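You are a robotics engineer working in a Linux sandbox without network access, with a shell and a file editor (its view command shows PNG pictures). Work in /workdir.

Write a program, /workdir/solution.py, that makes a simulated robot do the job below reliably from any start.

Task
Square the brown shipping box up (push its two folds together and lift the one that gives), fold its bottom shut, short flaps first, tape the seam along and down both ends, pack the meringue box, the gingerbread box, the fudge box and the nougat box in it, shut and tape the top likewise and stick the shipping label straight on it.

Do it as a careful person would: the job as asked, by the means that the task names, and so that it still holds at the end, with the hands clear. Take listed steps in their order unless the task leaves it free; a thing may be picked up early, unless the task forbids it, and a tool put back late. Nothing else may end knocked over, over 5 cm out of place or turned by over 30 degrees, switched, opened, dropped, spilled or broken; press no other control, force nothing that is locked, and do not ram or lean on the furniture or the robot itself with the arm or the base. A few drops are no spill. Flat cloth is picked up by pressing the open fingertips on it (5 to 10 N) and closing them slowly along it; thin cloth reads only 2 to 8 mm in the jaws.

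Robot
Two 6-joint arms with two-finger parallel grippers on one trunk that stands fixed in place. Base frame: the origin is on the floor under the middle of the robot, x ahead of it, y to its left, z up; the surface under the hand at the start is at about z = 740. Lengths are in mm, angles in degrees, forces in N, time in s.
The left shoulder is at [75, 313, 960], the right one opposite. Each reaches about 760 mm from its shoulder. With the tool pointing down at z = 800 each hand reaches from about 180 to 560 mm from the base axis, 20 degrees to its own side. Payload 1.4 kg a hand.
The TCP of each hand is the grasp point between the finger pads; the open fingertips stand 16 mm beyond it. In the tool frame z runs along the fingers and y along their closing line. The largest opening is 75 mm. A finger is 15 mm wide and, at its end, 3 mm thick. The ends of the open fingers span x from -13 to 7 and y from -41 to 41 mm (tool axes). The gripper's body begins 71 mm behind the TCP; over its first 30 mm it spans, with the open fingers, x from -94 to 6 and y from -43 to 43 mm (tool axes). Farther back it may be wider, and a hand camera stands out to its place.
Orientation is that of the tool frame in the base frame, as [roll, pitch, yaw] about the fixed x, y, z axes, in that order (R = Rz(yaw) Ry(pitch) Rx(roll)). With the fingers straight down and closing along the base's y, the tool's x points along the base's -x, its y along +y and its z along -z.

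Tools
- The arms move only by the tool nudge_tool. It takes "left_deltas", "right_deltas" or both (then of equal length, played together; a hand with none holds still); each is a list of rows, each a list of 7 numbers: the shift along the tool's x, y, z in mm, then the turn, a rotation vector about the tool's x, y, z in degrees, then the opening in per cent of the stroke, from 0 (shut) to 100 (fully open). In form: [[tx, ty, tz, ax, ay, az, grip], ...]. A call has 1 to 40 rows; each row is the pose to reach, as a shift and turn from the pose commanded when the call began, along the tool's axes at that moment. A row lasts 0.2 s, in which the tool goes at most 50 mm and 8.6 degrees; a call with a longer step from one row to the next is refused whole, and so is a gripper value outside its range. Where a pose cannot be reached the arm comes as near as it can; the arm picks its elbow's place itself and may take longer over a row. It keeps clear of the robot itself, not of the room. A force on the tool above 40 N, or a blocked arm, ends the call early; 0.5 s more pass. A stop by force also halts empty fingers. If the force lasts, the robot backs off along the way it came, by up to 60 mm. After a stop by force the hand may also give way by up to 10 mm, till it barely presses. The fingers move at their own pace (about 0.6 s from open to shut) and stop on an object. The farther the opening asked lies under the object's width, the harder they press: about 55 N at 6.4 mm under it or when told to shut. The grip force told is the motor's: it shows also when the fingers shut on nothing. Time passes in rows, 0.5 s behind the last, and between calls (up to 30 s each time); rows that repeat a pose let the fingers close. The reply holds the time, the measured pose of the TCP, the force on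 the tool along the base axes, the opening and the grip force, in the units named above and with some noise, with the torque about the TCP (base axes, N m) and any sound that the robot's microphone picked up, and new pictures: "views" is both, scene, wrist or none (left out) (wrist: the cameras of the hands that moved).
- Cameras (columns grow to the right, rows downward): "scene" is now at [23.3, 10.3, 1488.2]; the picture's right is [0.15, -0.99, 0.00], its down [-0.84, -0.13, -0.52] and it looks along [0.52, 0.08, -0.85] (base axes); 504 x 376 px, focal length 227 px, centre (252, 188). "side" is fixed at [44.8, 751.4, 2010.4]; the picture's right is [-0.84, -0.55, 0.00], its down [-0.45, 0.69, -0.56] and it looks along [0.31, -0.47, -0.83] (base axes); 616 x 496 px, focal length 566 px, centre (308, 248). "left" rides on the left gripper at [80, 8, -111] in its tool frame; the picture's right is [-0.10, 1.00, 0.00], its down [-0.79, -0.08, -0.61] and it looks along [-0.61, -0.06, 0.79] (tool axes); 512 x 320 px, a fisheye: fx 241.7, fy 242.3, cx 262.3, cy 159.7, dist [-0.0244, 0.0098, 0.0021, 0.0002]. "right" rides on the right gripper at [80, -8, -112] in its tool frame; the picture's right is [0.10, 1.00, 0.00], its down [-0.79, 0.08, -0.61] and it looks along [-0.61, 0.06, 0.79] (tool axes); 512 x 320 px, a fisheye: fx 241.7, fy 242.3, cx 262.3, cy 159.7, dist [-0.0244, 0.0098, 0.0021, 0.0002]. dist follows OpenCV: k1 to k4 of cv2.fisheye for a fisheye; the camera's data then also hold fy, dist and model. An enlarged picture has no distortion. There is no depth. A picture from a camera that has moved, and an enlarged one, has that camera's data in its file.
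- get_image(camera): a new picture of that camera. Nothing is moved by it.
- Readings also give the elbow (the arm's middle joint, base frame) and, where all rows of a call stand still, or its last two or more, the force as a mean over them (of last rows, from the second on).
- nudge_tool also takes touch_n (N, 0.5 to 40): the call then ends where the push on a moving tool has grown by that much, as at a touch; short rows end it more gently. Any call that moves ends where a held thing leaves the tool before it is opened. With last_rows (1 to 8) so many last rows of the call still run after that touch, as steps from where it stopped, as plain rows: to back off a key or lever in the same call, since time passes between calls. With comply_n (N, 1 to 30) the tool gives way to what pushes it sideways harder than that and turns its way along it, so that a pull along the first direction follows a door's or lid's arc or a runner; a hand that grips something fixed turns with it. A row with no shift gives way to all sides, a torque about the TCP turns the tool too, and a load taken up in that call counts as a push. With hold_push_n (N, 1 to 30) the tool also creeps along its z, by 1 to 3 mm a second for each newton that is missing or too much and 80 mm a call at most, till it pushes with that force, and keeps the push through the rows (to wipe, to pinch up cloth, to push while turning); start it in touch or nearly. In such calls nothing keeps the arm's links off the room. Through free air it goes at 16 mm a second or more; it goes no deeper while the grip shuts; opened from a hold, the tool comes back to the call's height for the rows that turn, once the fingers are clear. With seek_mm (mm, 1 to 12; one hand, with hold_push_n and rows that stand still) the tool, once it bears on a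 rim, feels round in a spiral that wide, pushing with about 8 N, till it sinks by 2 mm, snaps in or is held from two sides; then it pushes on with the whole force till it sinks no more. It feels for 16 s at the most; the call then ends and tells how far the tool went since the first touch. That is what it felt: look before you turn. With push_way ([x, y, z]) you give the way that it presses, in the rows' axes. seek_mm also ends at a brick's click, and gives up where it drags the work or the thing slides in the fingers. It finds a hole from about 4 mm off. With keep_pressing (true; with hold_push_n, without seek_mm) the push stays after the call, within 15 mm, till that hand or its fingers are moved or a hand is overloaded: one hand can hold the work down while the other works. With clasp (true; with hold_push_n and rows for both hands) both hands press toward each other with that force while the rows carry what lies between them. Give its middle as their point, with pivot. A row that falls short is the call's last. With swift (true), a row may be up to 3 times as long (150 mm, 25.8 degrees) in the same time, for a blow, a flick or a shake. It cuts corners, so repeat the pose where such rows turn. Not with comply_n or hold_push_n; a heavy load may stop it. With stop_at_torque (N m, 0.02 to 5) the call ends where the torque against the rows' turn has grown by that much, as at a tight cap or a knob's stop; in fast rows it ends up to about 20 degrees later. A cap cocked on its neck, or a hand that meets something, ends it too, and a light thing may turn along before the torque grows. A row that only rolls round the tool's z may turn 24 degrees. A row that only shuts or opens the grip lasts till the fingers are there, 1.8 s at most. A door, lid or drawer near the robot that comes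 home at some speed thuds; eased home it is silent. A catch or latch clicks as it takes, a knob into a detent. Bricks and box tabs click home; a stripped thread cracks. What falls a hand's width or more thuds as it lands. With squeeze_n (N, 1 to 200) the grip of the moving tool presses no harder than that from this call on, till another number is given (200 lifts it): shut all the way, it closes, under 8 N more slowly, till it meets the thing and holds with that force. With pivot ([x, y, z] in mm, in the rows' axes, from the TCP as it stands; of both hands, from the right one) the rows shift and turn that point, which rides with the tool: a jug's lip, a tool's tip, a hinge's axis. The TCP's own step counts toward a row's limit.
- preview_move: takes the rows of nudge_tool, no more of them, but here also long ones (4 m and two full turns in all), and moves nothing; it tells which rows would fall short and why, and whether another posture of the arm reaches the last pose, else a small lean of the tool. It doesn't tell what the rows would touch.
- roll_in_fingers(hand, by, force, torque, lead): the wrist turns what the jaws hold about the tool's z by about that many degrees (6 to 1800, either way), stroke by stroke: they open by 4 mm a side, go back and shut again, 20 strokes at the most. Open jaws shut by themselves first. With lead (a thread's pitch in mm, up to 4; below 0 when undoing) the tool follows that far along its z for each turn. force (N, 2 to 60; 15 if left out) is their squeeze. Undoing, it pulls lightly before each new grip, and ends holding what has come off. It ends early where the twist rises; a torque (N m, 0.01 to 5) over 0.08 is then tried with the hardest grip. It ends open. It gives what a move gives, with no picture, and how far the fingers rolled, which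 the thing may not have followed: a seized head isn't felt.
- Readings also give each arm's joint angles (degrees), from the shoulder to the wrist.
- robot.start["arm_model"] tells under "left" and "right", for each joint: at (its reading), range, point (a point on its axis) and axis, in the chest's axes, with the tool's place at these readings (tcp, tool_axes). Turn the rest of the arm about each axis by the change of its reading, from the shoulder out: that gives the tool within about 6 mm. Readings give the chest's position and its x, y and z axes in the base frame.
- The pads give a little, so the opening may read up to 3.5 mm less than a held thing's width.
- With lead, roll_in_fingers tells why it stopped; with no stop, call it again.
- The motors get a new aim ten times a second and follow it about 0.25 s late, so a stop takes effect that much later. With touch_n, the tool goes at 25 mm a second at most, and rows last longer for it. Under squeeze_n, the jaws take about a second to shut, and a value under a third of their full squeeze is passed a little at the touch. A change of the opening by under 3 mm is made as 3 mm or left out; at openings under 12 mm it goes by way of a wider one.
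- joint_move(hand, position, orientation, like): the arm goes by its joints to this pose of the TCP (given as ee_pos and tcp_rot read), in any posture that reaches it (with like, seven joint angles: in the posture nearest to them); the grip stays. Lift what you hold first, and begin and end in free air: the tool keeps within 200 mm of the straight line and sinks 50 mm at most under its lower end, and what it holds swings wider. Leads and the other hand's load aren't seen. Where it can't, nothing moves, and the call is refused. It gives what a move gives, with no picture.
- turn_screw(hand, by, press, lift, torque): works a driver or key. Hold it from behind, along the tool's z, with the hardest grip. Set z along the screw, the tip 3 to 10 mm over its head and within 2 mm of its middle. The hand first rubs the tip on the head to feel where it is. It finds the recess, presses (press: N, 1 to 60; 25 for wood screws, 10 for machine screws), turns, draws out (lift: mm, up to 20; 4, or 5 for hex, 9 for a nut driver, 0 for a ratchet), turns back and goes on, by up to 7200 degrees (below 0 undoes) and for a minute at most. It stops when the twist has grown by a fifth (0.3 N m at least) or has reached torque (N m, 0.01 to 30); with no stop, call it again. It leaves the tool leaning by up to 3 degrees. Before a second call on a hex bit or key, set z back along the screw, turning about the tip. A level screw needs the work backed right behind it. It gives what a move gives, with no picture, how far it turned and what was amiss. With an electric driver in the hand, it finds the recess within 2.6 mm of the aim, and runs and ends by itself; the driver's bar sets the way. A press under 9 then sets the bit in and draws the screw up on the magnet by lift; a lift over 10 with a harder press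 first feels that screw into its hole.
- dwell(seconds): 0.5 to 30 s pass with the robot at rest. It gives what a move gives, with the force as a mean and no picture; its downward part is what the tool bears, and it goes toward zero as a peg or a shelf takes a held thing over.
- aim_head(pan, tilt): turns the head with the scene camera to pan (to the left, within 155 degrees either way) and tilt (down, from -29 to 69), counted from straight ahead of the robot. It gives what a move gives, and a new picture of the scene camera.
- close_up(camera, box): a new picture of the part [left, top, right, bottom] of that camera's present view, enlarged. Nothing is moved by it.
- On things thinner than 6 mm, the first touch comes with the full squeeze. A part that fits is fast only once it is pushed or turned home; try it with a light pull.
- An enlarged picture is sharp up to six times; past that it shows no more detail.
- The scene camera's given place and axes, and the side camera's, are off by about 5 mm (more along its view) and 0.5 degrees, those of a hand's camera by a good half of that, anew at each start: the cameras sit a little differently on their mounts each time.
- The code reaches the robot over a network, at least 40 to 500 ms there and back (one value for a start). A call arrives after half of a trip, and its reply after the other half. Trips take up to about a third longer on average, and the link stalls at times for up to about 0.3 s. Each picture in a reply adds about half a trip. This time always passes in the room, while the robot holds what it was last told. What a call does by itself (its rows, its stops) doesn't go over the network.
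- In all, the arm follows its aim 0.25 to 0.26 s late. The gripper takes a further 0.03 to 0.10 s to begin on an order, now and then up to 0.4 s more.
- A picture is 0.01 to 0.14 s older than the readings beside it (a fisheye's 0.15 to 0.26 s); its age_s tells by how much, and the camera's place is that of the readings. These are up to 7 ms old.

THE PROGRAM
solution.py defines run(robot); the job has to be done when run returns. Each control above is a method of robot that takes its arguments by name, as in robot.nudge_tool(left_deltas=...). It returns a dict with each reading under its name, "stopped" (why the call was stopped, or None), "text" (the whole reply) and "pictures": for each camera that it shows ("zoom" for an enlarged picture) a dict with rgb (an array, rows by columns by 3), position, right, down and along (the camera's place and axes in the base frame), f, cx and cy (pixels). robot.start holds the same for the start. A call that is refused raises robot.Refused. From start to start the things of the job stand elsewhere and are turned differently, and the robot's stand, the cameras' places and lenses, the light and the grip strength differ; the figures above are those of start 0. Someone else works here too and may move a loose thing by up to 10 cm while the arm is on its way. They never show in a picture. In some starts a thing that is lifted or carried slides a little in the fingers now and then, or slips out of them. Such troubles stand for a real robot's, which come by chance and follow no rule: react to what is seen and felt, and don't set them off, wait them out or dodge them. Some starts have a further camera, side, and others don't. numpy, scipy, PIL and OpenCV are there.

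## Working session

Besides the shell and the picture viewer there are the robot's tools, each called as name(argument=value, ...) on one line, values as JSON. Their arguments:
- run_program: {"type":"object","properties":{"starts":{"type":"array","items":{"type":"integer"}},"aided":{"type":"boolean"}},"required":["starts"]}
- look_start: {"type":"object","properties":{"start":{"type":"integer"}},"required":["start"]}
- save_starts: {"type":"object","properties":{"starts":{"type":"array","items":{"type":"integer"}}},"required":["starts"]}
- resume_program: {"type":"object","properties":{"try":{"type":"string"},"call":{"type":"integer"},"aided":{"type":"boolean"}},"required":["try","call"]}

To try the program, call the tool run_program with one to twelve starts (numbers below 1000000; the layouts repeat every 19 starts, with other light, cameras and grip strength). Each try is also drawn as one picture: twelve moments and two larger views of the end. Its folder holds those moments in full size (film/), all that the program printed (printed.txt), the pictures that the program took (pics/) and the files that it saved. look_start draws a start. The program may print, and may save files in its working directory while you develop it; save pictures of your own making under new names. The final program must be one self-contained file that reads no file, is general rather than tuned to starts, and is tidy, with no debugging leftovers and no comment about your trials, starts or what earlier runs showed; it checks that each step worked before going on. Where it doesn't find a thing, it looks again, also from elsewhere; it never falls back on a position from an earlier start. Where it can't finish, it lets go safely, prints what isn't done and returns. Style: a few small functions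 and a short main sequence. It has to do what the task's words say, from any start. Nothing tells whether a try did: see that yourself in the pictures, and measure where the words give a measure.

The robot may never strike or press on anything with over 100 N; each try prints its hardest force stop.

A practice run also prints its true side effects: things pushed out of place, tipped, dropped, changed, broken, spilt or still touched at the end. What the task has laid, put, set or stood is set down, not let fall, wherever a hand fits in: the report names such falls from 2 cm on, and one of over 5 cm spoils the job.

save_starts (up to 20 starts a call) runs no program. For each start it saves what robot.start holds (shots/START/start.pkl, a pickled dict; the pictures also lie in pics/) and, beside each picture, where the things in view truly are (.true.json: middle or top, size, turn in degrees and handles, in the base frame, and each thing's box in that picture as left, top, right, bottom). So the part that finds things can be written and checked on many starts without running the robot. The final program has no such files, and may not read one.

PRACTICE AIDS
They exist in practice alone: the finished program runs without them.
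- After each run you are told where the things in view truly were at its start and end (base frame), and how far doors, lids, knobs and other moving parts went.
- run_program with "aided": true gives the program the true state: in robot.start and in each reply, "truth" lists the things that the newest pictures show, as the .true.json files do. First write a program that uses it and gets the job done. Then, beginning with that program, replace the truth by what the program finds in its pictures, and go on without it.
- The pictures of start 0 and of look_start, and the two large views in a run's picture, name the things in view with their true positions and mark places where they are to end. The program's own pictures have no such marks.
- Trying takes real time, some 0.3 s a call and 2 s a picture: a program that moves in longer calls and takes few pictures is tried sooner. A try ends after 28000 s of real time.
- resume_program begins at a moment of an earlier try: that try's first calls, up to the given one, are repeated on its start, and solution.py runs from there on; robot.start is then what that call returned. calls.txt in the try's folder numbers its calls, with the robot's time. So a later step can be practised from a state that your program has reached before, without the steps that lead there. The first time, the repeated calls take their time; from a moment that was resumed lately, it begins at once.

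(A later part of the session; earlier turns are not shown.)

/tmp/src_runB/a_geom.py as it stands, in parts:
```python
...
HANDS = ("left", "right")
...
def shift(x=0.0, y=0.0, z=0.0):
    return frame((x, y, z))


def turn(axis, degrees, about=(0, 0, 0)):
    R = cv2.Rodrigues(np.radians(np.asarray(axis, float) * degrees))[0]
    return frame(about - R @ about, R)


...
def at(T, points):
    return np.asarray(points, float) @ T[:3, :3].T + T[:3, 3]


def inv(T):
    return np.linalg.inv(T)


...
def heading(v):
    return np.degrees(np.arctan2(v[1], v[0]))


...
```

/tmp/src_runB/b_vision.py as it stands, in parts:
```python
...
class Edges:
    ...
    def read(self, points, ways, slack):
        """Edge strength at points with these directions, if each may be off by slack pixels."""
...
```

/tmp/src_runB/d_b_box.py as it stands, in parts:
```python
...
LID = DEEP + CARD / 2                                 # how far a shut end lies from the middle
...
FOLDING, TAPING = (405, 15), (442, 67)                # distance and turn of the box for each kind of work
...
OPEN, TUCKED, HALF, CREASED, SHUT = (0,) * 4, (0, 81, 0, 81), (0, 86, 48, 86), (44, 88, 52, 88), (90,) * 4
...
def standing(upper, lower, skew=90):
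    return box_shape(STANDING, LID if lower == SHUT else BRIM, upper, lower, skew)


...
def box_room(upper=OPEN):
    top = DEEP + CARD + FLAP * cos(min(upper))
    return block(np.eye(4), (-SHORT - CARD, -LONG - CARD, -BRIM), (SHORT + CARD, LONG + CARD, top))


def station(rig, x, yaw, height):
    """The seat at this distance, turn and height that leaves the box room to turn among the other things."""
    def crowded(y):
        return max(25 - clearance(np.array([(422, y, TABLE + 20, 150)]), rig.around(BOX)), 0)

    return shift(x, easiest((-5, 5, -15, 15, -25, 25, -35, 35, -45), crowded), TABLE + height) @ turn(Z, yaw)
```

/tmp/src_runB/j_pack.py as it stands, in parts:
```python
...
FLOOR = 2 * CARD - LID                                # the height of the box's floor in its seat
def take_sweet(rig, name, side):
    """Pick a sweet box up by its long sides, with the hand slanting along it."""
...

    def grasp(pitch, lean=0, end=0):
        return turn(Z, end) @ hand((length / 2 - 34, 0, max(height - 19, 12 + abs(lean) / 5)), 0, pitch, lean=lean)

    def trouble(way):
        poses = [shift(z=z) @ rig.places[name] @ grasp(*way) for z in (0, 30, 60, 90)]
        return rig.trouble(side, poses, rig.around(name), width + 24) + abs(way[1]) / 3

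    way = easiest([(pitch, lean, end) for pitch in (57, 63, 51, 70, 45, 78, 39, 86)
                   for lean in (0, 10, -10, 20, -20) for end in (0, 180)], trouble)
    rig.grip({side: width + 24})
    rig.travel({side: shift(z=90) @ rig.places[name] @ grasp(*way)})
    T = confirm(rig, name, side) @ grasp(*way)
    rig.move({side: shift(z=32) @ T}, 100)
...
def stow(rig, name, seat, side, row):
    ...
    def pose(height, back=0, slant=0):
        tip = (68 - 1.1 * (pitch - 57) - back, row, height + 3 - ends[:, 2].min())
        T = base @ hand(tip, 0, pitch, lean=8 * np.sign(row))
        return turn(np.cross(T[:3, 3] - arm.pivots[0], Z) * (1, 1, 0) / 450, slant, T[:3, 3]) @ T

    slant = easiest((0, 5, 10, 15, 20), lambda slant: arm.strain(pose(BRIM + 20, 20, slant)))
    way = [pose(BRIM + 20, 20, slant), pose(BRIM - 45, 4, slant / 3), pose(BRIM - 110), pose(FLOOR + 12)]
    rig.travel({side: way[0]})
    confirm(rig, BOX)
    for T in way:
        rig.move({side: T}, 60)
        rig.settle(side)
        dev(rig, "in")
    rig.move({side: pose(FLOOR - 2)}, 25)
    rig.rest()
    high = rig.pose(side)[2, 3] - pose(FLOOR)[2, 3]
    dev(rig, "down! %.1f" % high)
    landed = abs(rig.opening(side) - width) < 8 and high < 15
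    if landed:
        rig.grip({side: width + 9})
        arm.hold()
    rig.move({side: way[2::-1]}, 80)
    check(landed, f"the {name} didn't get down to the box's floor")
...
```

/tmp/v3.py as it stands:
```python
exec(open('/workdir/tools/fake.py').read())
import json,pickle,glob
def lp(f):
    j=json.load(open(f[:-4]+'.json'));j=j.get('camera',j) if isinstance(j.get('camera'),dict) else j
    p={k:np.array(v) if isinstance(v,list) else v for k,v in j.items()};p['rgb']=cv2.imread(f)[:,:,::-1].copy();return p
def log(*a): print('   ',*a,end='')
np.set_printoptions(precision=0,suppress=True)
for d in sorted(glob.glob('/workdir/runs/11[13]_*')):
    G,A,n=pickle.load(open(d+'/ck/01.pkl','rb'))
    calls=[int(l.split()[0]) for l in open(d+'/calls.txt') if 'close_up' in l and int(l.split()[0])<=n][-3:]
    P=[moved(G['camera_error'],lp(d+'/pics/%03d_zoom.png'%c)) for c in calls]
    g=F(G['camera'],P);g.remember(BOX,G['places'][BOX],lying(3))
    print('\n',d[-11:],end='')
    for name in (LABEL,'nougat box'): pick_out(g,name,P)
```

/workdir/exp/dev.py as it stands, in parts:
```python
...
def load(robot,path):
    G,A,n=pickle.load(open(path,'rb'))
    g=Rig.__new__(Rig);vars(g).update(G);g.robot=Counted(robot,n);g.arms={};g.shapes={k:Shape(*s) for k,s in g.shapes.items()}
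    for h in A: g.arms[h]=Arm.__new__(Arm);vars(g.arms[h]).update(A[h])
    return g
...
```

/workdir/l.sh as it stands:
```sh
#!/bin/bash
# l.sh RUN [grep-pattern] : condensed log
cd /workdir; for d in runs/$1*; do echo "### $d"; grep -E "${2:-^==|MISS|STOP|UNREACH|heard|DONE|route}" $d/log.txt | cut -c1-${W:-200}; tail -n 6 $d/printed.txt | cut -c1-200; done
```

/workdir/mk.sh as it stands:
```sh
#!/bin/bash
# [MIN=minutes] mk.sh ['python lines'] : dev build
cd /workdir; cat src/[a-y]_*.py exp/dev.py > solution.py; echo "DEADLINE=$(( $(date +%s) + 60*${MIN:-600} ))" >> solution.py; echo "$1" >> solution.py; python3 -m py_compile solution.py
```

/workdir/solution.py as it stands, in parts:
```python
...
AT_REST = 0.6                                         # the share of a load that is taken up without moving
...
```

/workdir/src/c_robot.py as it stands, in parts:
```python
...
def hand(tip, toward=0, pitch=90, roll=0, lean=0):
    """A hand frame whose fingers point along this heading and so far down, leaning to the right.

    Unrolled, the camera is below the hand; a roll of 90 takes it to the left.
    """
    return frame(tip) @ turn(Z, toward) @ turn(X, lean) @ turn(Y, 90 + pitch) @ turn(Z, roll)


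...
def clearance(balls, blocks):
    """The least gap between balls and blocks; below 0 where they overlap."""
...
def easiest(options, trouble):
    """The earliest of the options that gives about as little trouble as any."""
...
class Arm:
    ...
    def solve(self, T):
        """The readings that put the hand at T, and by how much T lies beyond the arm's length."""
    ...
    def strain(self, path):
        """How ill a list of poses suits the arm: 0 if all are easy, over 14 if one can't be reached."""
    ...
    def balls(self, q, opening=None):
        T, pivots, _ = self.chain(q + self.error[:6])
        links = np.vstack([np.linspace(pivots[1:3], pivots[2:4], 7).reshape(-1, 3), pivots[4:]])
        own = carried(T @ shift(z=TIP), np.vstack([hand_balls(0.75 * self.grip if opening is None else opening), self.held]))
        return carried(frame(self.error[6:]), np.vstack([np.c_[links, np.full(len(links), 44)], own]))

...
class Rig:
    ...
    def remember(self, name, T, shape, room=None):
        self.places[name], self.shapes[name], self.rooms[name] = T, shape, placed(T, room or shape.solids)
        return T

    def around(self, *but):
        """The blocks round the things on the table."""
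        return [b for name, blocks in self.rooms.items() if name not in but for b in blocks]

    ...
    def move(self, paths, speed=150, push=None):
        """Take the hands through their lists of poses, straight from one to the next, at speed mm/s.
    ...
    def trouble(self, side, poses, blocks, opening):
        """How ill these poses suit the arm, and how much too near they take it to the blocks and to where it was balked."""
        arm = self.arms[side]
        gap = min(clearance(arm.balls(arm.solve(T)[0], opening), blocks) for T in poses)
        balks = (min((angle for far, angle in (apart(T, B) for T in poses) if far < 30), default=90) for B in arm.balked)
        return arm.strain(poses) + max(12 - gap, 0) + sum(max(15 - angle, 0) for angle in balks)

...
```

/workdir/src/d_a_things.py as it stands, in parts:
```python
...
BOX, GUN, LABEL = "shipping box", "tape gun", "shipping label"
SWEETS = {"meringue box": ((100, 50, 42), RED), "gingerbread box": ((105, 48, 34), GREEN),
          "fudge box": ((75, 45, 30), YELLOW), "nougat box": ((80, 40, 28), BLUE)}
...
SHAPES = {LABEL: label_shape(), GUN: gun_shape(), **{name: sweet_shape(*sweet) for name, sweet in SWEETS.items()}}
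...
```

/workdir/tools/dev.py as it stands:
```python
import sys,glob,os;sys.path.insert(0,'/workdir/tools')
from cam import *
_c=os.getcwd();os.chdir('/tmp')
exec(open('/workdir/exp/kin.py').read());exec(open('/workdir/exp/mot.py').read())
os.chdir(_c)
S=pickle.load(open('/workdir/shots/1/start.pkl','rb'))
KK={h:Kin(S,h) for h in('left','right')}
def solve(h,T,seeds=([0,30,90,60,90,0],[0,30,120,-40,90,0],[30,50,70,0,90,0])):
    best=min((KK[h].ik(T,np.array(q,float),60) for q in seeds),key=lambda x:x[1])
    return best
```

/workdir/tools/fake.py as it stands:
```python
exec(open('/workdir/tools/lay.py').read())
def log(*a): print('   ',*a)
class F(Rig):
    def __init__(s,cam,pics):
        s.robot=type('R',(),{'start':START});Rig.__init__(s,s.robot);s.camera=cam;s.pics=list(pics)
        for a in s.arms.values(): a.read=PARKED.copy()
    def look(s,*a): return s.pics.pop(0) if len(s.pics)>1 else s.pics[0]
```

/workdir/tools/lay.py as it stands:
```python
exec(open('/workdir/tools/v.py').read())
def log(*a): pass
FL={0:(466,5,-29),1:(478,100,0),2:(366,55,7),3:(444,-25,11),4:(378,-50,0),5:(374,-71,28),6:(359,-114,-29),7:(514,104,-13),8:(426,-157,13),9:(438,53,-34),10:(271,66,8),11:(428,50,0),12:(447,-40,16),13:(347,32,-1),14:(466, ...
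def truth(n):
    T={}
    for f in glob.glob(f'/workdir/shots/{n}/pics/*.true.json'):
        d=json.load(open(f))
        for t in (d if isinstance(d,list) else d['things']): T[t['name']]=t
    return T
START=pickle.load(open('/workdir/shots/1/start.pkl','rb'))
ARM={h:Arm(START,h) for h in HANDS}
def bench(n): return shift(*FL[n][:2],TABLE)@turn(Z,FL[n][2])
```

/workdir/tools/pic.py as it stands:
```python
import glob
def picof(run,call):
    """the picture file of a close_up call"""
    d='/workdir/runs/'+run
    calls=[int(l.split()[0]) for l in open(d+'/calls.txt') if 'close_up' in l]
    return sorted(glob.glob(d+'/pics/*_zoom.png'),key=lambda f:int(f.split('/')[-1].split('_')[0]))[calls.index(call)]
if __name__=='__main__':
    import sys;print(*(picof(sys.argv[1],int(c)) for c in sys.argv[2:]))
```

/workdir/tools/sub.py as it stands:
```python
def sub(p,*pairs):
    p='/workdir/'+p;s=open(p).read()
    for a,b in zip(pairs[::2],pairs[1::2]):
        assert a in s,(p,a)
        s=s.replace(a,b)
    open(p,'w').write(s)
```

run_program(starts=[45,54])

```text
start 45: the program ran to its end; ended at 460 s after 246 calls; force stops 0; side effects: none; picture: runs/115_start45/film.png
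truly, at the start (base frame, mm): meringue box middle [358.0, 310.0, 761.0], turned -98.0 degrees; brown shipping box inside top [488.0, 192.0, 823.0], turned -102.0 degrees; gingerbread box middle [444.0, 474.0, 757.0], turned 68.0 degrees; fudge box middle [325.0, -419.0, 755.0], turned 121.0 degrees; nougat box middle [454.0, -434.0, 754.0], turned 166.0 degrees; shipping label middle [564.0, 388.0, 815.0], turned -98.0 degrees; brown shipping box left bottom flap middle [453.0, 231.0, 748.0], turned to 0.0 degrees (shut 90.0, open 0.0); brown shipping box front bottom flap middle [442.0, 202.0, 742.0], turned to 0.0 degrees (shut 90.0, open 0.0); short toadstool stem middle [398.0, -620.0, 777.0], turned -90.0 degrees; label feeder middle [590.0, 384.0, 777.0], turned -98.0 degrees; brown shipping box left wall middle [538.0, 212.0, 748.0], turned to 2.0 degrees (shut 90.0, open 0.0); chocolate fir middle [498.0, -620.0, 795.0], turned -90.0 degrees; tall toadstool stem middle [448.0, -670.0, 788.0], turned -90.0 degrees; red tape gun middle [470.0, -204.0, 769.0], turned 18.0 degrees; brown shipping box back bottom flap middle [408.0, 46.0, 751.0], turned to 0.0 degrees (shut 90.0, open 0.0); brown shipping box left top flap middle [623.0, 193.0, 748.0], turned to 0.0 degrees (shut 90.0, open 0.0)
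truly, at the end (base frame, mm): meringue box middle [358.0, 310.0, 761.0], turned -98.0 degrees; brown shipping box inside top [488.0, 192.0, 823.0], turned -102.0 degrees; gingerbread box middle [444.0, 474.0, 757.0], turned 68.0 degrees; fudge box middle [325.0, -419.0, 755.0], turned 121.0 degrees; nougat box middle [454.0, -434.0, 754.0], turned 166.0 degrees; shipping label middle [564.0, 388.0, 815.0], turned -98.0 degrees; short toadstool stem middle [398.0, -620.0, 777.0], turned -90.0 degrees; tall toadstool stem middle [448.0, -670.0, 788.0], turned -90.0 degrees; chocolate fir middle [498.0, -620.0, 795.0], turned -90.0 degrees; short toadstool stem middle [398.0, -720.0, 777.0], turned -90.0 degrees; chocolate fir middle [498.0, -670.0, 795.0], turned -90.0 degrees; cake pillar middle [548.0, -620.0, 801.0], turned -90.0 degrees; drying block middle [473.0, -695.0, 754.0], turned -90.0 degrees; chocolate fir middle [498.0, -720.0, 795.0], turned -90.0 degrees; cake pillar middle [548.0, -670.0, 801.0], turned -90.0 degrees; brown shipping box left bottom flap middle [453.0, 231.0, 748.0], turned to 0.0 degrees (shut 90.0, open 0.0)
truly, parts that move: brown shipping box left bottom flap turns from 90 (shut) to 0 (open) degrees: 0 at the start, 0 to 0 on the way, 0 at the end; brown shipping box front bottom flap turns from 90 (shut) to 0 (open) degrees: 0 at the start, 0 to 0 on the way, 0 at the end; brown shipping box left wall turns from 90 (shut) to 0 (open) degrees: 2 at the start, 2 to 2 on the way, 2 at the end; brown shipping box back bottom flap turns from 90 (shut) to 0 (open) degrees: 0 at the start, 0 to 0 on the way, 0 at the end; brown shipping box left top flap turns from 90 (shut) to 0 (open) degrees: 0 at the start, 0 to 0 on the way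, 0 at the end; brown shipping box right wall turns from 90 (shut) to 0 (open) degrees: 2 at the start, 2 to 2 on the way, 2 at the end; brown shipping box right bottom flap turns from 90 (shut) to 0 (open) degrees: -0 at the start, -0 to -0 on the way, -0 at the end; brown shipping box right top flap turns from 90 (shut) to 0 (open) degrees: -0 at the start, -0 to -0 on the way, -0 at the end

start 54: the program ran to its end; ended at 488 s after 227 calls; force stops 0; side effects: none; picture: runs/115_start54/film.png
truly, at the start (base frame, mm): brown shipping box middle [492.0, 49.0, 742.0], turned -94.0 degrees; meringue box middle [357.0, 404.0, 761.0], turned 170.0 degrees; brown shipping box inside top [447.0, 52.0, 823.0], turned -94.0 degrees; gingerbread box middle [291.0, 232.0, 757.0], turned 1.0 degrees; fudge box middle [309.0, -509.0, 755.0], turned -80.0 degrees; nougat box middle [460.0, -495.0, 754.0], turned 96.0 degrees; shipping label middle [483.0, 250.0, 815.0], turned -90.0 degrees; red tape gun middle [386.0, -354.0, 769.0], turned -2.0 degrees; brown shipping box left bottom flap middle [407.0, 85.0, 748.0], turned to 0.0 degrees (shut 90.0, open 0.0); brown shipping box front bottom flap middle [401.0, 56.0, 742.0], turned to 0.0 degrees (shut 90.0, open 0.0); label feeder middle [509.0, 250.0, 777.0], turned -90.0 degrees; short toadstool stem middle [348.0, -720.0, 777.0], turned -90.0 degrees; brown shipping box left wall middle [494.0, 79.0, 748.0], turned to 2.0 degrees (shut 90.0, open 0.0); chocolate fir middle [448.0, -720.0, 795.0], turned -90.0 degrees; brown shipping box back bottom flap middle [389.0, -104.0, 751.0], turned to 0.0 degrees (shut 90.0, open 0.0); tall toadstool stem middle [398.0, -770.0, 788.0],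 turned -90.0 degrees
truly, at the end (base frame, mm): brown shipping box middle [492.0, 49.0, 742.0], turned -94.0 degrees; meringue box middle [357.0, 404.0, 761.0], turned 170.0 degrees; brown shipping box inside top [447.0, 52.0, 823.0], turned -94.0 degrees; gingerbread box middle [291.0, 232.0, 757.0], turned 1.0 degrees; fudge box middle [309.0, -509.0, 755.0], turned -80.0 degrees; nougat box middle [460.0, -495.0, 754.0], turned 96.0 degrees; shipping label middle [483.0, 250.0, 815.0], turned -90.0 degrees; red tape gun middle [399.0, -359.0, 769.0], turned -2.0 degrees; short toadstool stem middle [348.0, -720.0, 777.0], turned -90.0 degrees; chocolate fir middle [448.0, -720.0, 795.0], turned -90.0 degrees; tall toadstool stem middle [398.0, -770.0, 788.0], turned -90.0 degrees; cake pillar middle [498.0, -720.0, 801.0], turned -90.0 degrees; chocolate fir middle [448.0, -770.0, 795.0], turned -90.0 degrees; label feeder middle [509.0, 250.0, 777.0], turned -90.0 degrees; short toadstool stem middle [348.0, -820.0, 777.0], turned -90.0 degrees; cake pillar middle [498.0, -770.0, 801.0], turned -90.0 degrees
truly, parts that move: brown shipping box left bottom flap turns from 90 (shut) to 0 (open) degrees: 0 at the start, 0 to 0 on the way, 0 at the end; brown shipping box front bottom flap turns from 90 (shut) to 0 (open) degrees: 0 at the start, 0 to 0 on the way, 0 at the end; brown shipping box left wall turns from 90 (shut) to 0 (open) degrees: 2 at the start, 2 to 2 on the way, 2 at the end; brown shipping box back bottom flap turns from 90 (shut) to 0 (open) degrees: 0 at the start, 0 to 0 on the way, 0 at the end; brown shipping box right bottom flap turns from 90 (shut) to 0 (open) degrees: -0 at the start, -0 to -0 on the way, -0 at the end; brown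 shipping box back wall turns from 90 (shut) to 0 (open) degrees: 178 at the start, 178 to 178 on the way, 178 at the end; brown shipping box back top flap turns from 90 (shut) to 0 (open) degrees: 0 at the start, 0 to 0 on the way, 0 at the end; brown shipping box right wall turns from 90 (shut) to 0 (open) degrees: 2 at the start, 2 to 2 on the way, 2 at the end
```

```bash
cd /workdir; ./l.sh 115 'MISS|STOP|ok|see gun|settle|route|UNREACH'; cat /tmp/v3.txt; cat /tmp/dry.txt
```

```text
### runs/115_start45
== 0 look_round call 0 t=0 00:14 cpu 0
see gun right [-2.   1.9 -5.3] [ 0.   1.1 -2.3] 0.82
see gun right [-2.8  5.1 -0.1] [ 0.  -0.  -3.8] 0.85
see gun left [-2.9  2.3  0.3] [-0.  -0.4 -2.5] 0.8
see gun right [ 4.1  2.2 -2. ] [0.  0.6 2.8] 0.8
wield ok
see gun right [1.9 1.4 0.7] [-0.  -0.1  3.5] 0.82
see gun right [ 1.3 -0.6 -0.3] [-0.  -0.2  4.3] 0.79
see gun left [-6.7 -0.5 -0.6] [ 0.   0.6 -0.7] 0.81
settle right 1 9 [ 0.1 -0.2 -1.8  1.1  0.1 -1.4] [-0.5 -1.3  0.6  0.6 -0.7  0.6]
see gun right [ 0.3 -1.4 -1. ] [ 0.  -0.1  1.4] 0.78
put ok
see gun right [-4.3  5.1 -6. ] [ 0.   1.  -3.8] 0.82
see gun right [ 4.3 -0.2  0.6] [ 0.  -0.1 -1.6] 0.83
see gun left [-5.7  1.7 -0.8] [-0.   0.3 -2.2] 0.81
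see gun right [-0.2  2.  -0.9] [-0.   0.2  3.7] 0.81
wield ok
see gun right [6.  1.8 1.3] [ 0.  -1.  -0.6] 0.81
see gun right [ 3.1  0.5 -0.1] [-0.   0.1  3.1] 0.82
see gun left [-4.6  3.1 -0.2] [0.  0.7 1. ] 0.79
see gun right [ 1.1 -0.8 -0.2] [0.  0.1 0.5] 0.77
put ok
### runs/115_start54
== 0 look_round call 0 t=0 00:14 cpu 0
see gun right [-4.7 -2.   0.4] [0.  0.8 2.6] 0.81
see gun right [-7.6  5.3 -0.1] [ 0.  -0.2 -3.7] 0.84
see gun left [-1.6  1.1  0.1] [-0.  -0.9 -2.4] 0.8
see gun right [ 6.6 -3.9 -0.6] [-0.   0.7  4. ] 0.8
wield ok
see gun right [0.4 1.6 0.3] [ 0.  -1.1 -2.1] 0.78
see gun right [ 3.6 -2.1 -0.2] [ 0. -0.  1.] 0.79
see gun left [-1.2 -5.1 -0. ] [ 0.  -0.   2.2] 0.79
see gun right [-5.4  3.2 -0.1] [-0.   0.2  3.8] 0.82
put ok
see gun right [-1.2 -2.7 -0.8] [0.  0.1 2.8] 0.81
see gun right [-3.8  2.5  0.2] [-0.   0.   1.6] 0.81
see gun left [-0.8 -1.  -0.5] [0.  0.2 1.4] 0.83
see gun right [-2.8  4.5  1. ] [-0.  -0.1  2.6] 0.81
wield ok
see gun right [ 7.  -1.1  0.6] [-0.  -0.5 -2.3] 0.78
see gun right [-0.9  1.1 -0.2] [ 0.   0.  -1.8] 0.78
settle left 4 8 [ 0.1 -0.7 -0.3 -0.9  0.2  0.6] [-0.2  0.2 -1.2  0.6  1.  -0.4]
see gun left [-2.9 -1.4 -0.5] [ 0.  -0.2 -2.6] 0.8
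see gun right [ 1.7  1.4 -1.2] [0.  0.2 2.6] 0.8
put ok
Traceback (most recent call last):
  File "/tmp/v3.py", line 11, in <module>
    P=[moved(G['camera_error'],lp(d+'/pics/%03d_zoom.png'%c)) for c in calls]
                               ~~^^^^^^^^^^^^^^^^^^^^^^^^^^^
  File "/tmp/v3.py", line 4, in lp
    j=json.load(open(f[:-4]+'.json'));j=j.get('camera',j) if isinstance(j.get('camera'),dict) else j
                ~~~~^^^^^^^^^^^^^^^^
FileNotFoundError: [Errno 2] No such file or directory: '/workdir/runs/111_start1/pics/011_zoom.json'
0 7tape r-easel -32 lift_gun:65; 8put_gu r-easel -34 put_gun:93; 12pack r-easel -0 take_sweet:36; 16tape r-easel -32 lift_gun:65; 17put_gu r-easel -34 put_gun:93 ['0 2 0 0 0', '[470.  53.] 0.0 54 2', '0 2 0 0 0', '0 2 0 0 0']
1  ['0 6 0 0 0', '[455.  76.] 0.0 30 6', '0 6 0 0 0', '0 6 0 0 0']
2 3square r-tap 5 prise:123 ['3square  16', '0 16 0 0 0', '[455.  43.] 0.0 138 16', '0 16 0 0 0', '3square [25, 92, 16] 13']
3  ['0 0 0 0 0', '[470.  -1.] 0.0 19 0', '0 0 0 0 0', '0 0 0 0 0']
4 9turn_o l-shi 1 unclasp:28 ['0 0 3 0 0', '[455. -50.] 0.0 114 3', '0 0 3 0 0', '0 0 3 0 0', '9turn_o [] 11']
5  ['3square  15', '3 3 2 0 0', '[440. -47.] -8.0 156 14', '3 3 2 0 0']
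6 16tape r-limit 0 roll:75 ['3square  27', '2 0 6 7 7', '[440. -78.] -8.0 90 25', '2 0 6 7 7']
7  ['3square  10', '0 2 0 0 27', '[455.  80.] 0.0 64 10', '0 2 0 0 27']
8 7tape r-easel -19 lift_gun:65; 8put_gu r-easel -22 put_gun:93; 16tape r-easel -19 lift_gun:65; 17put_gu r-easel -22 put_gun:93 ['0 0 0 0 0', '[455. -97.] 0.0 52 0', '0 0 0 0 0', '0 0 0 0 0']
9  ['0 0 0 0 0', '[455.  77.] 0.0 77 0', '0 0 0 0 0', '0 0 0 0 0']
10  ['0 3 0 0 0', '[455.  42.] 0.0 190 3', '0 3 0 0 0', '0 3 0 0 0', '13pack [78, -20, 0] 12']
11  ['0 0 0 0 0', '[455.  62.] 0.0 39 0', '0 0 0 0 0', '0 0 0 0 0']
12  ['0 0 0 0 0', '[455. -40.] 0.0 30 0', '0 0 0 0 0', '0 0 0 0 0']
13  ['3square  19', '0 9 0 0 32', '[455.  -4.] 0.0 153 18', '0 9 0 0 32']
14  ['1 0 0 0 0', '[455.   3.] -8.0 16 1', '1 0 0 0 0', '1 0 0 0 0']
15 3square l-gin 6 erect:167; 11pack l-shi -10 take_sweet:27 ['3square  10', '0 0 9 0 0', '[455.  62.] 0.0 38 9', '0 0 9 0 0', '11pack [57, 0, 180] 20']
16 9turn_o l-shi 1 unclasp:28 ['0 0 0 0 0', '[455. -55.] 0.0 26 0', '0 0 0 0 0', '0 0 0 0 0', '9turn_o [] 11']
17 7tape r-easel -66 lift_gun:65; 8put_gu r-easel -69 put_gun:93; 16tape r-easel -66 lift_gun:65; 17put_gu r-easel -69 put_gun:93 ['0 2 0 2 6', '[470. -22.] 0.0 23 6', '0 2 0 2 6', '0 2 0 0 0']
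18  ['0 3 0 0 0', '[455.  38.] 0.0 113 3', '0 3 0 0 0', '0 3 0 0 0']
```

```bash
cd /workdir; sed -i "s#^exec(open('/workdir/tools/fake.py').read())#exec(open('/workdir/tools/fake.py').read());exec(open('/workdir/tools/pic.py').read().split('if __name__')[0])#; s#lp(d+'/pics/%03d_zoom.png'%c)#lp(picof(d.split('/')[-1],c))#" /tmp/v3.py; (python3 /tmp/v3.py > /tmp/v3.txt 2>&1 &) ; cat > /tmp/g1.py <<'EOF'
exec(open('/workdir/tools/fake.py').read())
import pickle
np.set_printoptions(precision=0,suppress=True)
G,A,n=pickle.load(open('/workdir/runs/113_start53/ck/11.pkl','rb'))
g=F(G['camera'],[None])
for k in SHAPES:
    if k!='meringue box': g.remember(k,G['places'][k],SHAPES[k])
g.rooms[BOX]=G['rooms'][BOX]
name='gingerbread box';P=g.places[name];L=g.places[LABEL]
print(P[:3,3],heading(P[:3,0]),L[:3,3],heading(L[:3,0]));print(at(inv(L)@P,[(x,y,34) for x in(-52,52) for y in (-24,24)]))
(length,width,height),_=SWEETS[name];res=[]
arm=g.arms['left']
for extra in (24,14):
  res=[]
  for pitch in (57,63,51,70,45,78,39,86):
    for lean in (0,10,-10,20,-20,30,-30):
        for end in (0,180):
            T=P@turn(Z,end)@hand((length/2-34,0,max(height-19,12+abs(lean)/5)),0,pitch,lean=lean)
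            poses=[shift(z=z)@T for z in (0,30,60,90)]
            res.append((g.trouble('left',poses,g.around(name),width+extra)+abs(lean)/3,pitch,lean,end,arm.strain(poses),[[round(clearance(arm.balls(arm.solve(T)[0],width+extra),[b])) for T in poses] for b in g.rooms[LABEL]]))
  for r in sorted(res)[:8]: print(extra,r)
EOF
python3 /tmp/g1.py; grep -n -A12 "^== 11" runs/113_start53/log.txt | cut -c1-200
```

```text
[444. 311. 740.] -63.003917270217244 [537. 342. 815.] 0.31238911634236516
[[-138.    5.  -41.]
 [ -95.   27.  -41.]
 [ -91.  -88.  -41.]
 [ -48.  -66.  -41.]]
24 (np.float64(16.905378160992033), 86, 0, 180, np.float64(4.407302697469191), [[16, 23, 29, 43], [2, 0, 4, 30]])
24 (np.float64(17.85979052750926), 39, 0, 0, 0, [[10, 12, 14, 33], [-5, -6, -2, 28]])
24 (np.float64(18.234313150914744), 86, -10, 180, np.float64(5.936600511575151), [[29, 29, 32, 49], [5, 3, 9, 37]])
24 (np.float64(18.71264067345094), 86, -20, 180, np.float64(7.109179366126568), [[32, 32, 36, 56], [10, 7, 16, 44]])
24 (np.float64(19.36542418548686), 86, 0, 0, 0, [[-7, 4, 13, 34], [2, -7, -1, 29]])
24 (np.float64(19.534861452234054), 63, 0, 0, 0, [[1, 8, 14, 34], [-5, -8, -1, 29]])
24 (np.float64(19.782160914985063), 45, 0, 0, 0, [[8, 11, 14, 33], [-8, -7, -2, 28]])
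24 (np.float64(19.804708725560204), 78, 0, 0, 0, [[-6, 6, 13, 34], [1, -8, -1, 29]])
14 (np.float64(13.834856070783543), 86, -10, 180, np.float64(5.936600511575151), [[33, 33, 36, 51], [9, 7, 12, 37]])
14 (np.float64(14.179745242855397), 86, -20, 180, np.float64(7.109179366126568), [[36, 36, 39, 57], [15, 12, 17, 44]])
14 (np.float64(14.602845425174007), 86, 0, 180, np.float64(4.407302697469191), [[20, 28, 34, 47], [2, 4, 8, 32]])
14 (np.float64(16.619051982024303), 39, 0, 0, 0, [[14, 16, 19, 35], [-5, -4, -2, 28]])
14 (np.float64(17.48338684536202), 45, 0, 0, 0, [[12, 16, 18, 36], [-5, -5, -2, 28]])
14 (np.float64(17.752232797060685), 86, -30, 180, np.float64(7.752232797060685), [[39, 39, 45, 64], [21, 13, 24, 51]])
14 (np.float64(18.306522903089558), 51, 0, 0, 0, [[9, 15, 18, 36], [-6, -6, -1, 29]])
14 (np.float64(19.239544694981085), 57, 0, 0, 0, [[6, 14, 18, 36], [-7, -7, -1, 29]])
200:== 11 pack call 694 t=1275 23:23 cpu 82
201-search (0, 0, 0, 0) [418.5  -8.7 792.5] 15.2 0.47 0.76 (0, 0, 0, 0):1.47
202-flaps (0, 0, 0, 0) [419.5  -6.7 792.5] 13.2 0.48
203-easiest 0 -5 0.0
204-found gingerbread box [444.5 310.4 740. ] 117.6 0.57
205-easiest 3 [57, 10, 180] 3.9
206-confirm gingerbread box [-0.1 -2.7] 0.64 [-0.1 -2.5] 0.64
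207-settle left 1 25 [0.2 1.6 0.3 2.6 1.4 0.7] [ 0.1  4.6  1.6 -0.6  0.4 -0.9]
208-MISS pack something is in the way of the left hand
209-== None withdraw call 702 t=1288 23:23 cpu 84
210-#703 miss! | bbf=90 bw=92 fbf=90 rbf=90 rw=88 | in [411.0, -3.0, 748.0] 104.0 | tips [473.2 294.3 803.9] [ 267.4 -494.1 1002. ] | F [-8  1 20] [ 0 -1  1]
211-search (0, 0, 0, 0) [418.1  -8.1 792.5] 16.2 0.48 0.76 (0, 0, 0, 0):1.48
212-flaps (0, 0, 0, 0) [419.8  -6.5 792.5] 13.1 0.48
```

```bash
cd /workdir; cat /tmp/v3.txt | cut -c1-170; cat > /tmp/ed2.py <<'EOF'
exec(open('/workdir/tools/sub.py').read())
sub('src/j_pack.py','''    def grasp(pitch, lean=0, end=0):
        return turn(Z, end) @ hand((length / 2 - 34, 0, max(height - 19, 12 + abs(lean) / 5)), 0, pitch, lean=lean)

    def trouble(way):
        poses = [shift(z=z) @ rig.places[name] @ grasp(*way) for z in (0, 30, 60, 90)]
        return rig.trouble(side, poses, rig.around(name), width + 24) + abs(way[1]) / 3

    way = easiest([(pitch, lean, end) for pitch in (57, 63, 51, 70, 45, 78, 39, 86)
                   for lean in (0, 10, -10, 20, -20) for end in (0, 180)], trouble)
    rig.grip({side: width + 24})
''','''    def grasp(pitch, lean=0, end=0):
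        return turn(Z, end) @ hand((length / 2 - 34, 0, max(height - 19, 12 + abs(lean) / 5)), 0, pitch, lean=lean)

    def trouble(option):
        *way, play = option
        poses = [shift(z=z) @ rig.places[name] @ grasp(*way) for z in (0, 30, 60, 90)]
        return 1.6 * rig.trouble(side, poses, rig.around(name), width + play) + abs(way[1]) / 2 + (24 - play) / 2

    *way, play = easiest([(pitch, lean, end, play) for pitch in (57, 63, 51, 70, 45, 78, 39, 86)
                          for lean in (0, 10, -10, 20, -20) for end in (0, 180) for play in (24, 15)], trouble)
    rig.grip({side: width + play})
''')
sub('src/j_pack.py','''    rig.move({side: pose(FLOOR - 2)}, 25)
''','''    rig.move({side: pose(FLOOR - 2 + ends[:, 2].min() + arm.grasp[2, 3])}, 25)
''')
EOF
python3 /tmp/ed2.py; cat > /tmp/g2.py <<'EOF'
exec(open('/workdir/tools/fake.py').read())
import pickle,glob,time
class Stop(Exception): pass
def log(*a): print(a[2:],end=' ')
class F2(F):
    def grip(s,*a): raise Stop
for d in sorted(glob.glob('/workdir/runs/11[13]_*'),key=lambda d:int(d.split('start')[1])%19):
    G,A,n=pickle.load(open(d+'/ck/01.pkl','rb'));g=F2(G['camera'],[None])
    for k in SHAPES:
        T=G['places'][k]
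        if k==LABEL and T[0,0]<0: T=T@turn(Z,180)
        g.remember(k,T,SHAPES[k])
    g.remember(BOX,station(g,*FOLDING,LID),standing(OPEN,SHUT),[box_room()])
    print('\n',int(d.split('start')[1])%19,end=' ');t=time.process_time()
    for name in SWEETS:
        try: take_sweet(g,name,HANDS[int(g.places[name][1,3]<0)])
        except Stop: del g.rooms[name]
    print('%.1fs'%(time.process_time()-t),end='')
EOF
python3 /tmp/g2.py | sed 's/np.float64//g'
```

```text
 /111_start1    found shipping label [571. 395. 815.] -0.1 0.77    found nougat box [ 366. -411.  740.] -49.7 0.64
 111_start11    found shipping label [526. 344. 815.] 0.0 0.81    found nougat box [ 485. -442.  740.] 29.6 0.57
 111_start12    found shipping label [483. 268. 815.] 29.2 0.81    found nougat box [ 527. -501.  740.] -20.8 0.59
 111_start15    found shipping label [533. 357. 815.] -0.0 0.79    found nougat box [ 535. -382.  740.] -47.6 0.56
 111_start16    found shipping label [476. 247. 815.] 0.3 0.79    found nougat box [ 460. -497.  740.] -82.2 0.59
 111_start18    found shipping label [482. 344. 815.] 0.0 0.79    found nougat box [ 295. -415.  740.] -63.8 0.61
 111_start19    found shipping label [518. 403. 815.] -18.7 0.76    found nougat box [ 442. -388.  740.] 29.8 0.57
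 111_start25    found shipping label [535. 175. 815.] -15.2 0.78    found nougat box [ 464. -560.  740.] -60.1 0.71
 111_start27    found shipping label [639. 166. 815.] -5.5 0.81    found nougat box [ 658. -558.  740.] -11.7 0.57
 111_start29    found shipping label [479. 352. 815.] -9.1 0.79    found nougat box [ 208. -399.  740.] -57.5 0.69
 /111_start3    found shipping label [482. 314. 815.] -6.6 0.79    found nougat box [ 459. -461.  740.] -48.0 0.6
 111_start36    found shipping label [608. 235. 815.] -12.0 0.77    found nougat box [ 400. -548.  740.] -69.3 0.54
 113_start38    found shipping label [512. 392. 815.] -19.3 0.75    found nougat box [ 434. -401.  740.] 29.4 0.58
 113_start40    found shipping label [447. 360. 815.] -17.9 0.75    found nougat box [ 433. -422.  740.] 54.3 0.55
 113_start42    found shipping label [488. 247. 815.] -0.1 0.81    found nougat box [ 388. -528.  740.] -6.7 0.61
 113_start43    found shipping label [545. 228. 815.] -21.9 0.81    found nougat box [ 520. -461.  740.] -55.5 0.63
 113_start45    found shipping label [559. 393. 815.] -8.2 0.79    found nougat box [ 453. -424.  740.] -13.8 0.64
 113_start47    found shipping label [650. 380. 815.] 27.5 0.82    found nougat box [ 456. -367.  740.] -26.4 0.64
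 113_start50    found shipping label [492. 276. 815.] 29.2 0.77    found nougat box [ 536. -493.  740.] -17.6 0.53
 113_start51    found shipping label [493. 299. 815.] 0.3 0.77    found nougat box [ 548. -180.  740.] 38.8 0.54
 113_start52    found shipping label [521. 291. 815.] -17.1 0.8    found nougat box [ 556. -469.  740.] -87.6 0.6
 113_start53    found shipping label [537. 342. 815.] 0.3 0.79    found nougat box [ 552. -403.  740.] -47.5 0.64
 113_start54    found shipping label [483. 260. 815.] 0.3 0.79    found nougat box [ 456. -481.  740.] -83.0 0.61
 113_start55    found shipping label [612. 226. 815.] -13.1 0.78    found nougat box [ 397. -553.  740.] -69.5 0.6
(-5, 0.0) 
 0 ([57, 0, 180, 24], 0.1) ([57, 0, 0, 24], 0.0) ([57, 0, 0, 24], 0.0) ([57, 0, 180, 24], 0.1) 0.0s(-5, 0.0) 
 0 ([57, 0, 180, 24], 0.1) ([57, 0, 180, 24], 0.1) ([57, 0, 0, 24], 0.0) ([57, 0, 180, 24], 0.1) 0.0s(15, 2.7) 
 1 ([57, 0, 180, 24], 0.1) ([57, 0, 0, 24], 0.0) ([70, 0, 180, 24], 3.1) ([57, 0, 180, 24], 0.1) 0.3s(-5, 0.0) 
 2 ([70, 0, 0, 24], 3.0) ([70, 0, 180, 24], 3.1) ([78, 0, 0, 24], 5.0) ([57, 0, 180, 24], 0.1) 0.8s(-5, 0.0) 
 3 ([70, 0, 0, 24], (4.5)) ([57, 0, 180, 24], 0.1) ([70, 0, 180, 24], (3.6)) ([63, 0, 180, 24], 1.1) 0.7s(-5, 0.0) 
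 4 ([57, 0, 0, 24], 0.0) ([57, 0, 0, 24], 0.0) ([57, 0, 180, 24], 0.1) ([57, 0, 180, 24], 0.1) 0.0s(-5, 0.0) 
 5 ([57, 0, 180, 24], 0.1) ([57, 0, 0, 24], 0.0) ([57, 0, 0, 24], 0.0) ([70, 0, 0, 24], 3.0) 0.2s(-45, 7.1) 
 6 ([70, 0, 0, 24], 3.0) ([57, 0, 180, 24], 0.1) ([57, 0, 180, 24], 0.1) ([63, 0, 180, 24], 1.1) 0.3s(35, 6.2) 
 7 ([57, 0, 0, 24], 0.0) ([57, 0, 0, 24], 0.0) ([57, 0, 180, 24], 0.1) ([57, 0, 180, 24], 0.1) 0.0s(-35, 5.3) 
 8 ([57, 0, 0, 24], 0.0) ([70, 0, 0, 24], 3.0) ([57, 0, 0, 24], 0.0) ([45, 0, 180, 24], 4.1) 0.6s(-5, 0.0) 
 9 ([57, 0, 180, 24], 0.1) ([57, 0, 0, 24], 0.0) ([57, 0, 0, 24], 0.0) ([57, 0, 180, 24], 0.1) 0.0s(-5, 0.0) 
 10 ([70, 20, 180, 24], (16.2)) ([70, 0, 0, 24], 3.0) ([57, 0, 0, 24], 0.0) ([86, -20, 0, 24], (19.0)) 1.5s(-5, 0.0) 
 11 ([57, 0, 180, 24], 0.1) ([57, 0, 0, 24], 0.0) ([78, 0, 180, 24], 5.1) ([57, 0, 180, 24], 0.1) 0.4s(-5, 0.0) 
 12 ([70, 0, 180, 24], (4.4)) ([57, 0, 0, 24], 0.0) ([57, 0, 0, 24], 0.0) ([57, 0, 0, 24], (84.9)) 0.9s(-5, 0.0) 
 12 ([70, 0, 180, 24], (4.8)) ([57, 0, 0, 24], 0.0) ([57, 0, 0, 24], 0.0) ([57, 0, 0, 24], (84.9)) 1.0s(-5, 0.0) 
 13 ([63, 0, 180, 24], (2.2)) ([57, 0, 0, 24], 0.0) ([63, 0, 180, 24], 1.1) ([57, 10, 0, 24], (85.1)) 0.8s(-5, 0.0) 
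 14 ([57, 0, 180, 24], 0.1) ([57, 0, 0, 24], 0.0) ([57, 0, 180, 24], 0.1) ([63, 0, 0, 24], 1.0) 0.1s(-5, 0.0) 
 15 ([57, 0, 0, 24], 0.0) ([86, -10, 180, 15], (26.4)) ([57, 0, 0, 24], 0.0) ([70, 0, 0, 24], 3.0) 0.9s(-5, 0.0) 
 15 ([57, 0, 0, 24], 0.0) ([57, 0, 0, 24], (31.9)) ([57, 0, 0, 24], 0.0) ([70, 0, 180, 24], 3.1) 0.9s(-5, 0.0) 
 16 ([57, 0, 0, 24], 0.0) ([78, 0, 180, 24], 5.1) ([63, 0, 180, 24], 1.1) ([70, 0, 180, 24], 3.1) 0.7s(-5, 0.0) 
 16 ([57, 0, 180, 24], 0.1) ([78, 0, 180, 24], 5.1) ([63, 0, 180, 24], 1.1) ([70, 0, 180, 24], 3.1) 0.7s(-15, 1.8) 
 17 ([57, 0, 180, 24], 0.1) ([57, 0, 0, 24], 0.0) ([57, 0, 0, 24], 0.0) ([57, 0, 180, 24], 0.1) 0.0s(-5, 0.0) 
 17 ([57, 0, 0, 24], 0.0) ([57, 0, 180, 24], 0.1) ([57, 0, 0, 24], 0.0) ([57, 0, 180, 24], 0.1) 0.0s(-5, 0.0) 
 18 ([57, 0, 180, 24], 0.1) ([57, 0, 180, 24], 0.1) ([57, 0, 0, 24], 0.0) ([63, 0, 0, 24], 1.0) 0.1s
```

```bash
cd /workdir; cat > /tmp/ed3.py <<'EOF'
exec(open('/workdir/tools/sub.py').read())
sub('src/j_pack.py','+ (24 - play) / 2','+ (24 - play) / 3')
sub('src/c_robot.py','return arm.strain(poses) + max(12 - gap, 0) + sum(','return arm.strain(poses) + max(12 - gap, 12 - 2 * gap, 0) + sum(')
EOF
python3 /tmp/ed3.py; python3 /tmp/g2.py | sed 's/np.float64//g' | grep -E '^ (2|3|10|12|13|15) '; sed -n 80,200p tools/dry.py; ls cache | wc -l
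```

```text
 2 ([70, 0, 0, 24], 3.0) ([70, 0, 180, 24], 3.1) ([78, 0, 0, 24], 5.0) ([57, 0, 180, 24], 0.1) 0.8s(-5, 0.0) 
 3 ([70, 0, 0, 24], (4.5)) ([57, 0, 180, 24], 0.1) ([70, 0, 180, 24], (3.6)) ([63, 0, 180, 24], 1.1) 0.7s(-5, 0.0) 
 10 ([70, 20, 180, 24], (16.2)) ([70, 0, 0, 24], 3.0) ([57, 0, 0, 24], 0.0) ([86, -20, 0, 24], (19.0)) 1.3s(-5, 0.0) 
 12 ([70, 0, 180, 24], (4.4)) ([57, 0, 0, 24], 0.0) ([57, 0, 0, 24], 0.0) ([78, 10, 0, 24], (149.2)) 0.9s(-5, 0.0) 
 12 ([70, 0, 180, 24], (4.8)) ([57, 0, 0, 24], 0.0) ([57, 0, 0, 24], 0.0) ([78, 10, 0, 24], (149.2)) 0.9s(-5, 0.0) 
 13 ([63, 0, 180, 24], (2.2)) ([57, 0, 0, 24], 0.0) ([63, 0, 180, 24], 1.1) ([57, 10, 0, 24], (145.8)) 0.8s(-5, 0.0) 
 15 ([57, 0, 0, 24], 0.0) ([86, -10, 180, 15], (24.9)) ([57, 0, 0, 24], 0.0) ([70, 0, 0, 24], 3.0) 0.8s(-5, 0.0) 
 15 ([57, 0, 0, 24], 0.0) ([86, -10, 180, 15], (33.1)) ([57, 0, 0, 24], 0.0) ([70, 0, 180, 24], 3.1) 0.8s(-5, 0.0) 
    if not isinstance(a[0],str): return
    if a[0] in('room','terms') and len(RIG[0].notes)<4: RIG[0].notes.append(' '.join(map(str,a[1:])))
    if a[0]=='easiest' and a[-1]>float(os.environ.get('E',12)): RIG[0].notes.append('%s %s %.0f'%(RIG[0].step,*a[2:]))
def dry(n,steps):
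    g=RIG[0]=Dry(n)
    for i,(name,step,*a) in enumerate(STEPS):
        if i<3 or i>max(steps): continue
        g.step='%d%s'%(i,step.__name__[:6]);g.target={pack:a and a[0],stick_label:LABEL,tape:GUN,put_gun:GUN}.get(step)
        if i in steps: step(g,*a)
        else:
            if step==square_up: g.remember(BOX,g.places[BOX]@shift(y=-146),lying(90))
            elif step==pack: g.rooms.pop(a[0])
            elif step!=put_gun: g.remember(BOX,station(g,*(TAPING if step in(fold_long,tape,turn_over) else FOLDING),BRIM if i<9 else LID),standing(OPEN,OPEN),[box_room()])
    return g
if __name__=='__main__' and len(sys.argv)>1:
    for n in eval(sys.argv[1]):
        g=dry(n,eval(sys.argv[2]) if len(sys.argv)>2 else range(30))
        print(n,'; '.join(f'{s} {k} {v:.0f} {w}' for (s,k),(v,w) in g.worst.items()),g.notes or '',flush=True)
72
```

```bash
cd /workdir
MIN=62 ./mk.sh '
_fs=fold_short
def fold_short(g,lower):
    if NO in (196,200) and lower==SHUT and not g.tries:
        for p in (HOIST,UPRIGHT):
            seat,upper=bring_box(g,FOLDING,lower,OPEN,TUCKED,*LOPSIDED);flare(g,seat,p,upper[p[0]])
    _fs(g,lower)
for _i in (5,14): _steps[_i]=(_steps[_i][0],fold_short,_steps[_i][2])'; python3 -m pyflakes solution.py 2>/dev/null | head
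```

```text
(no output)
```

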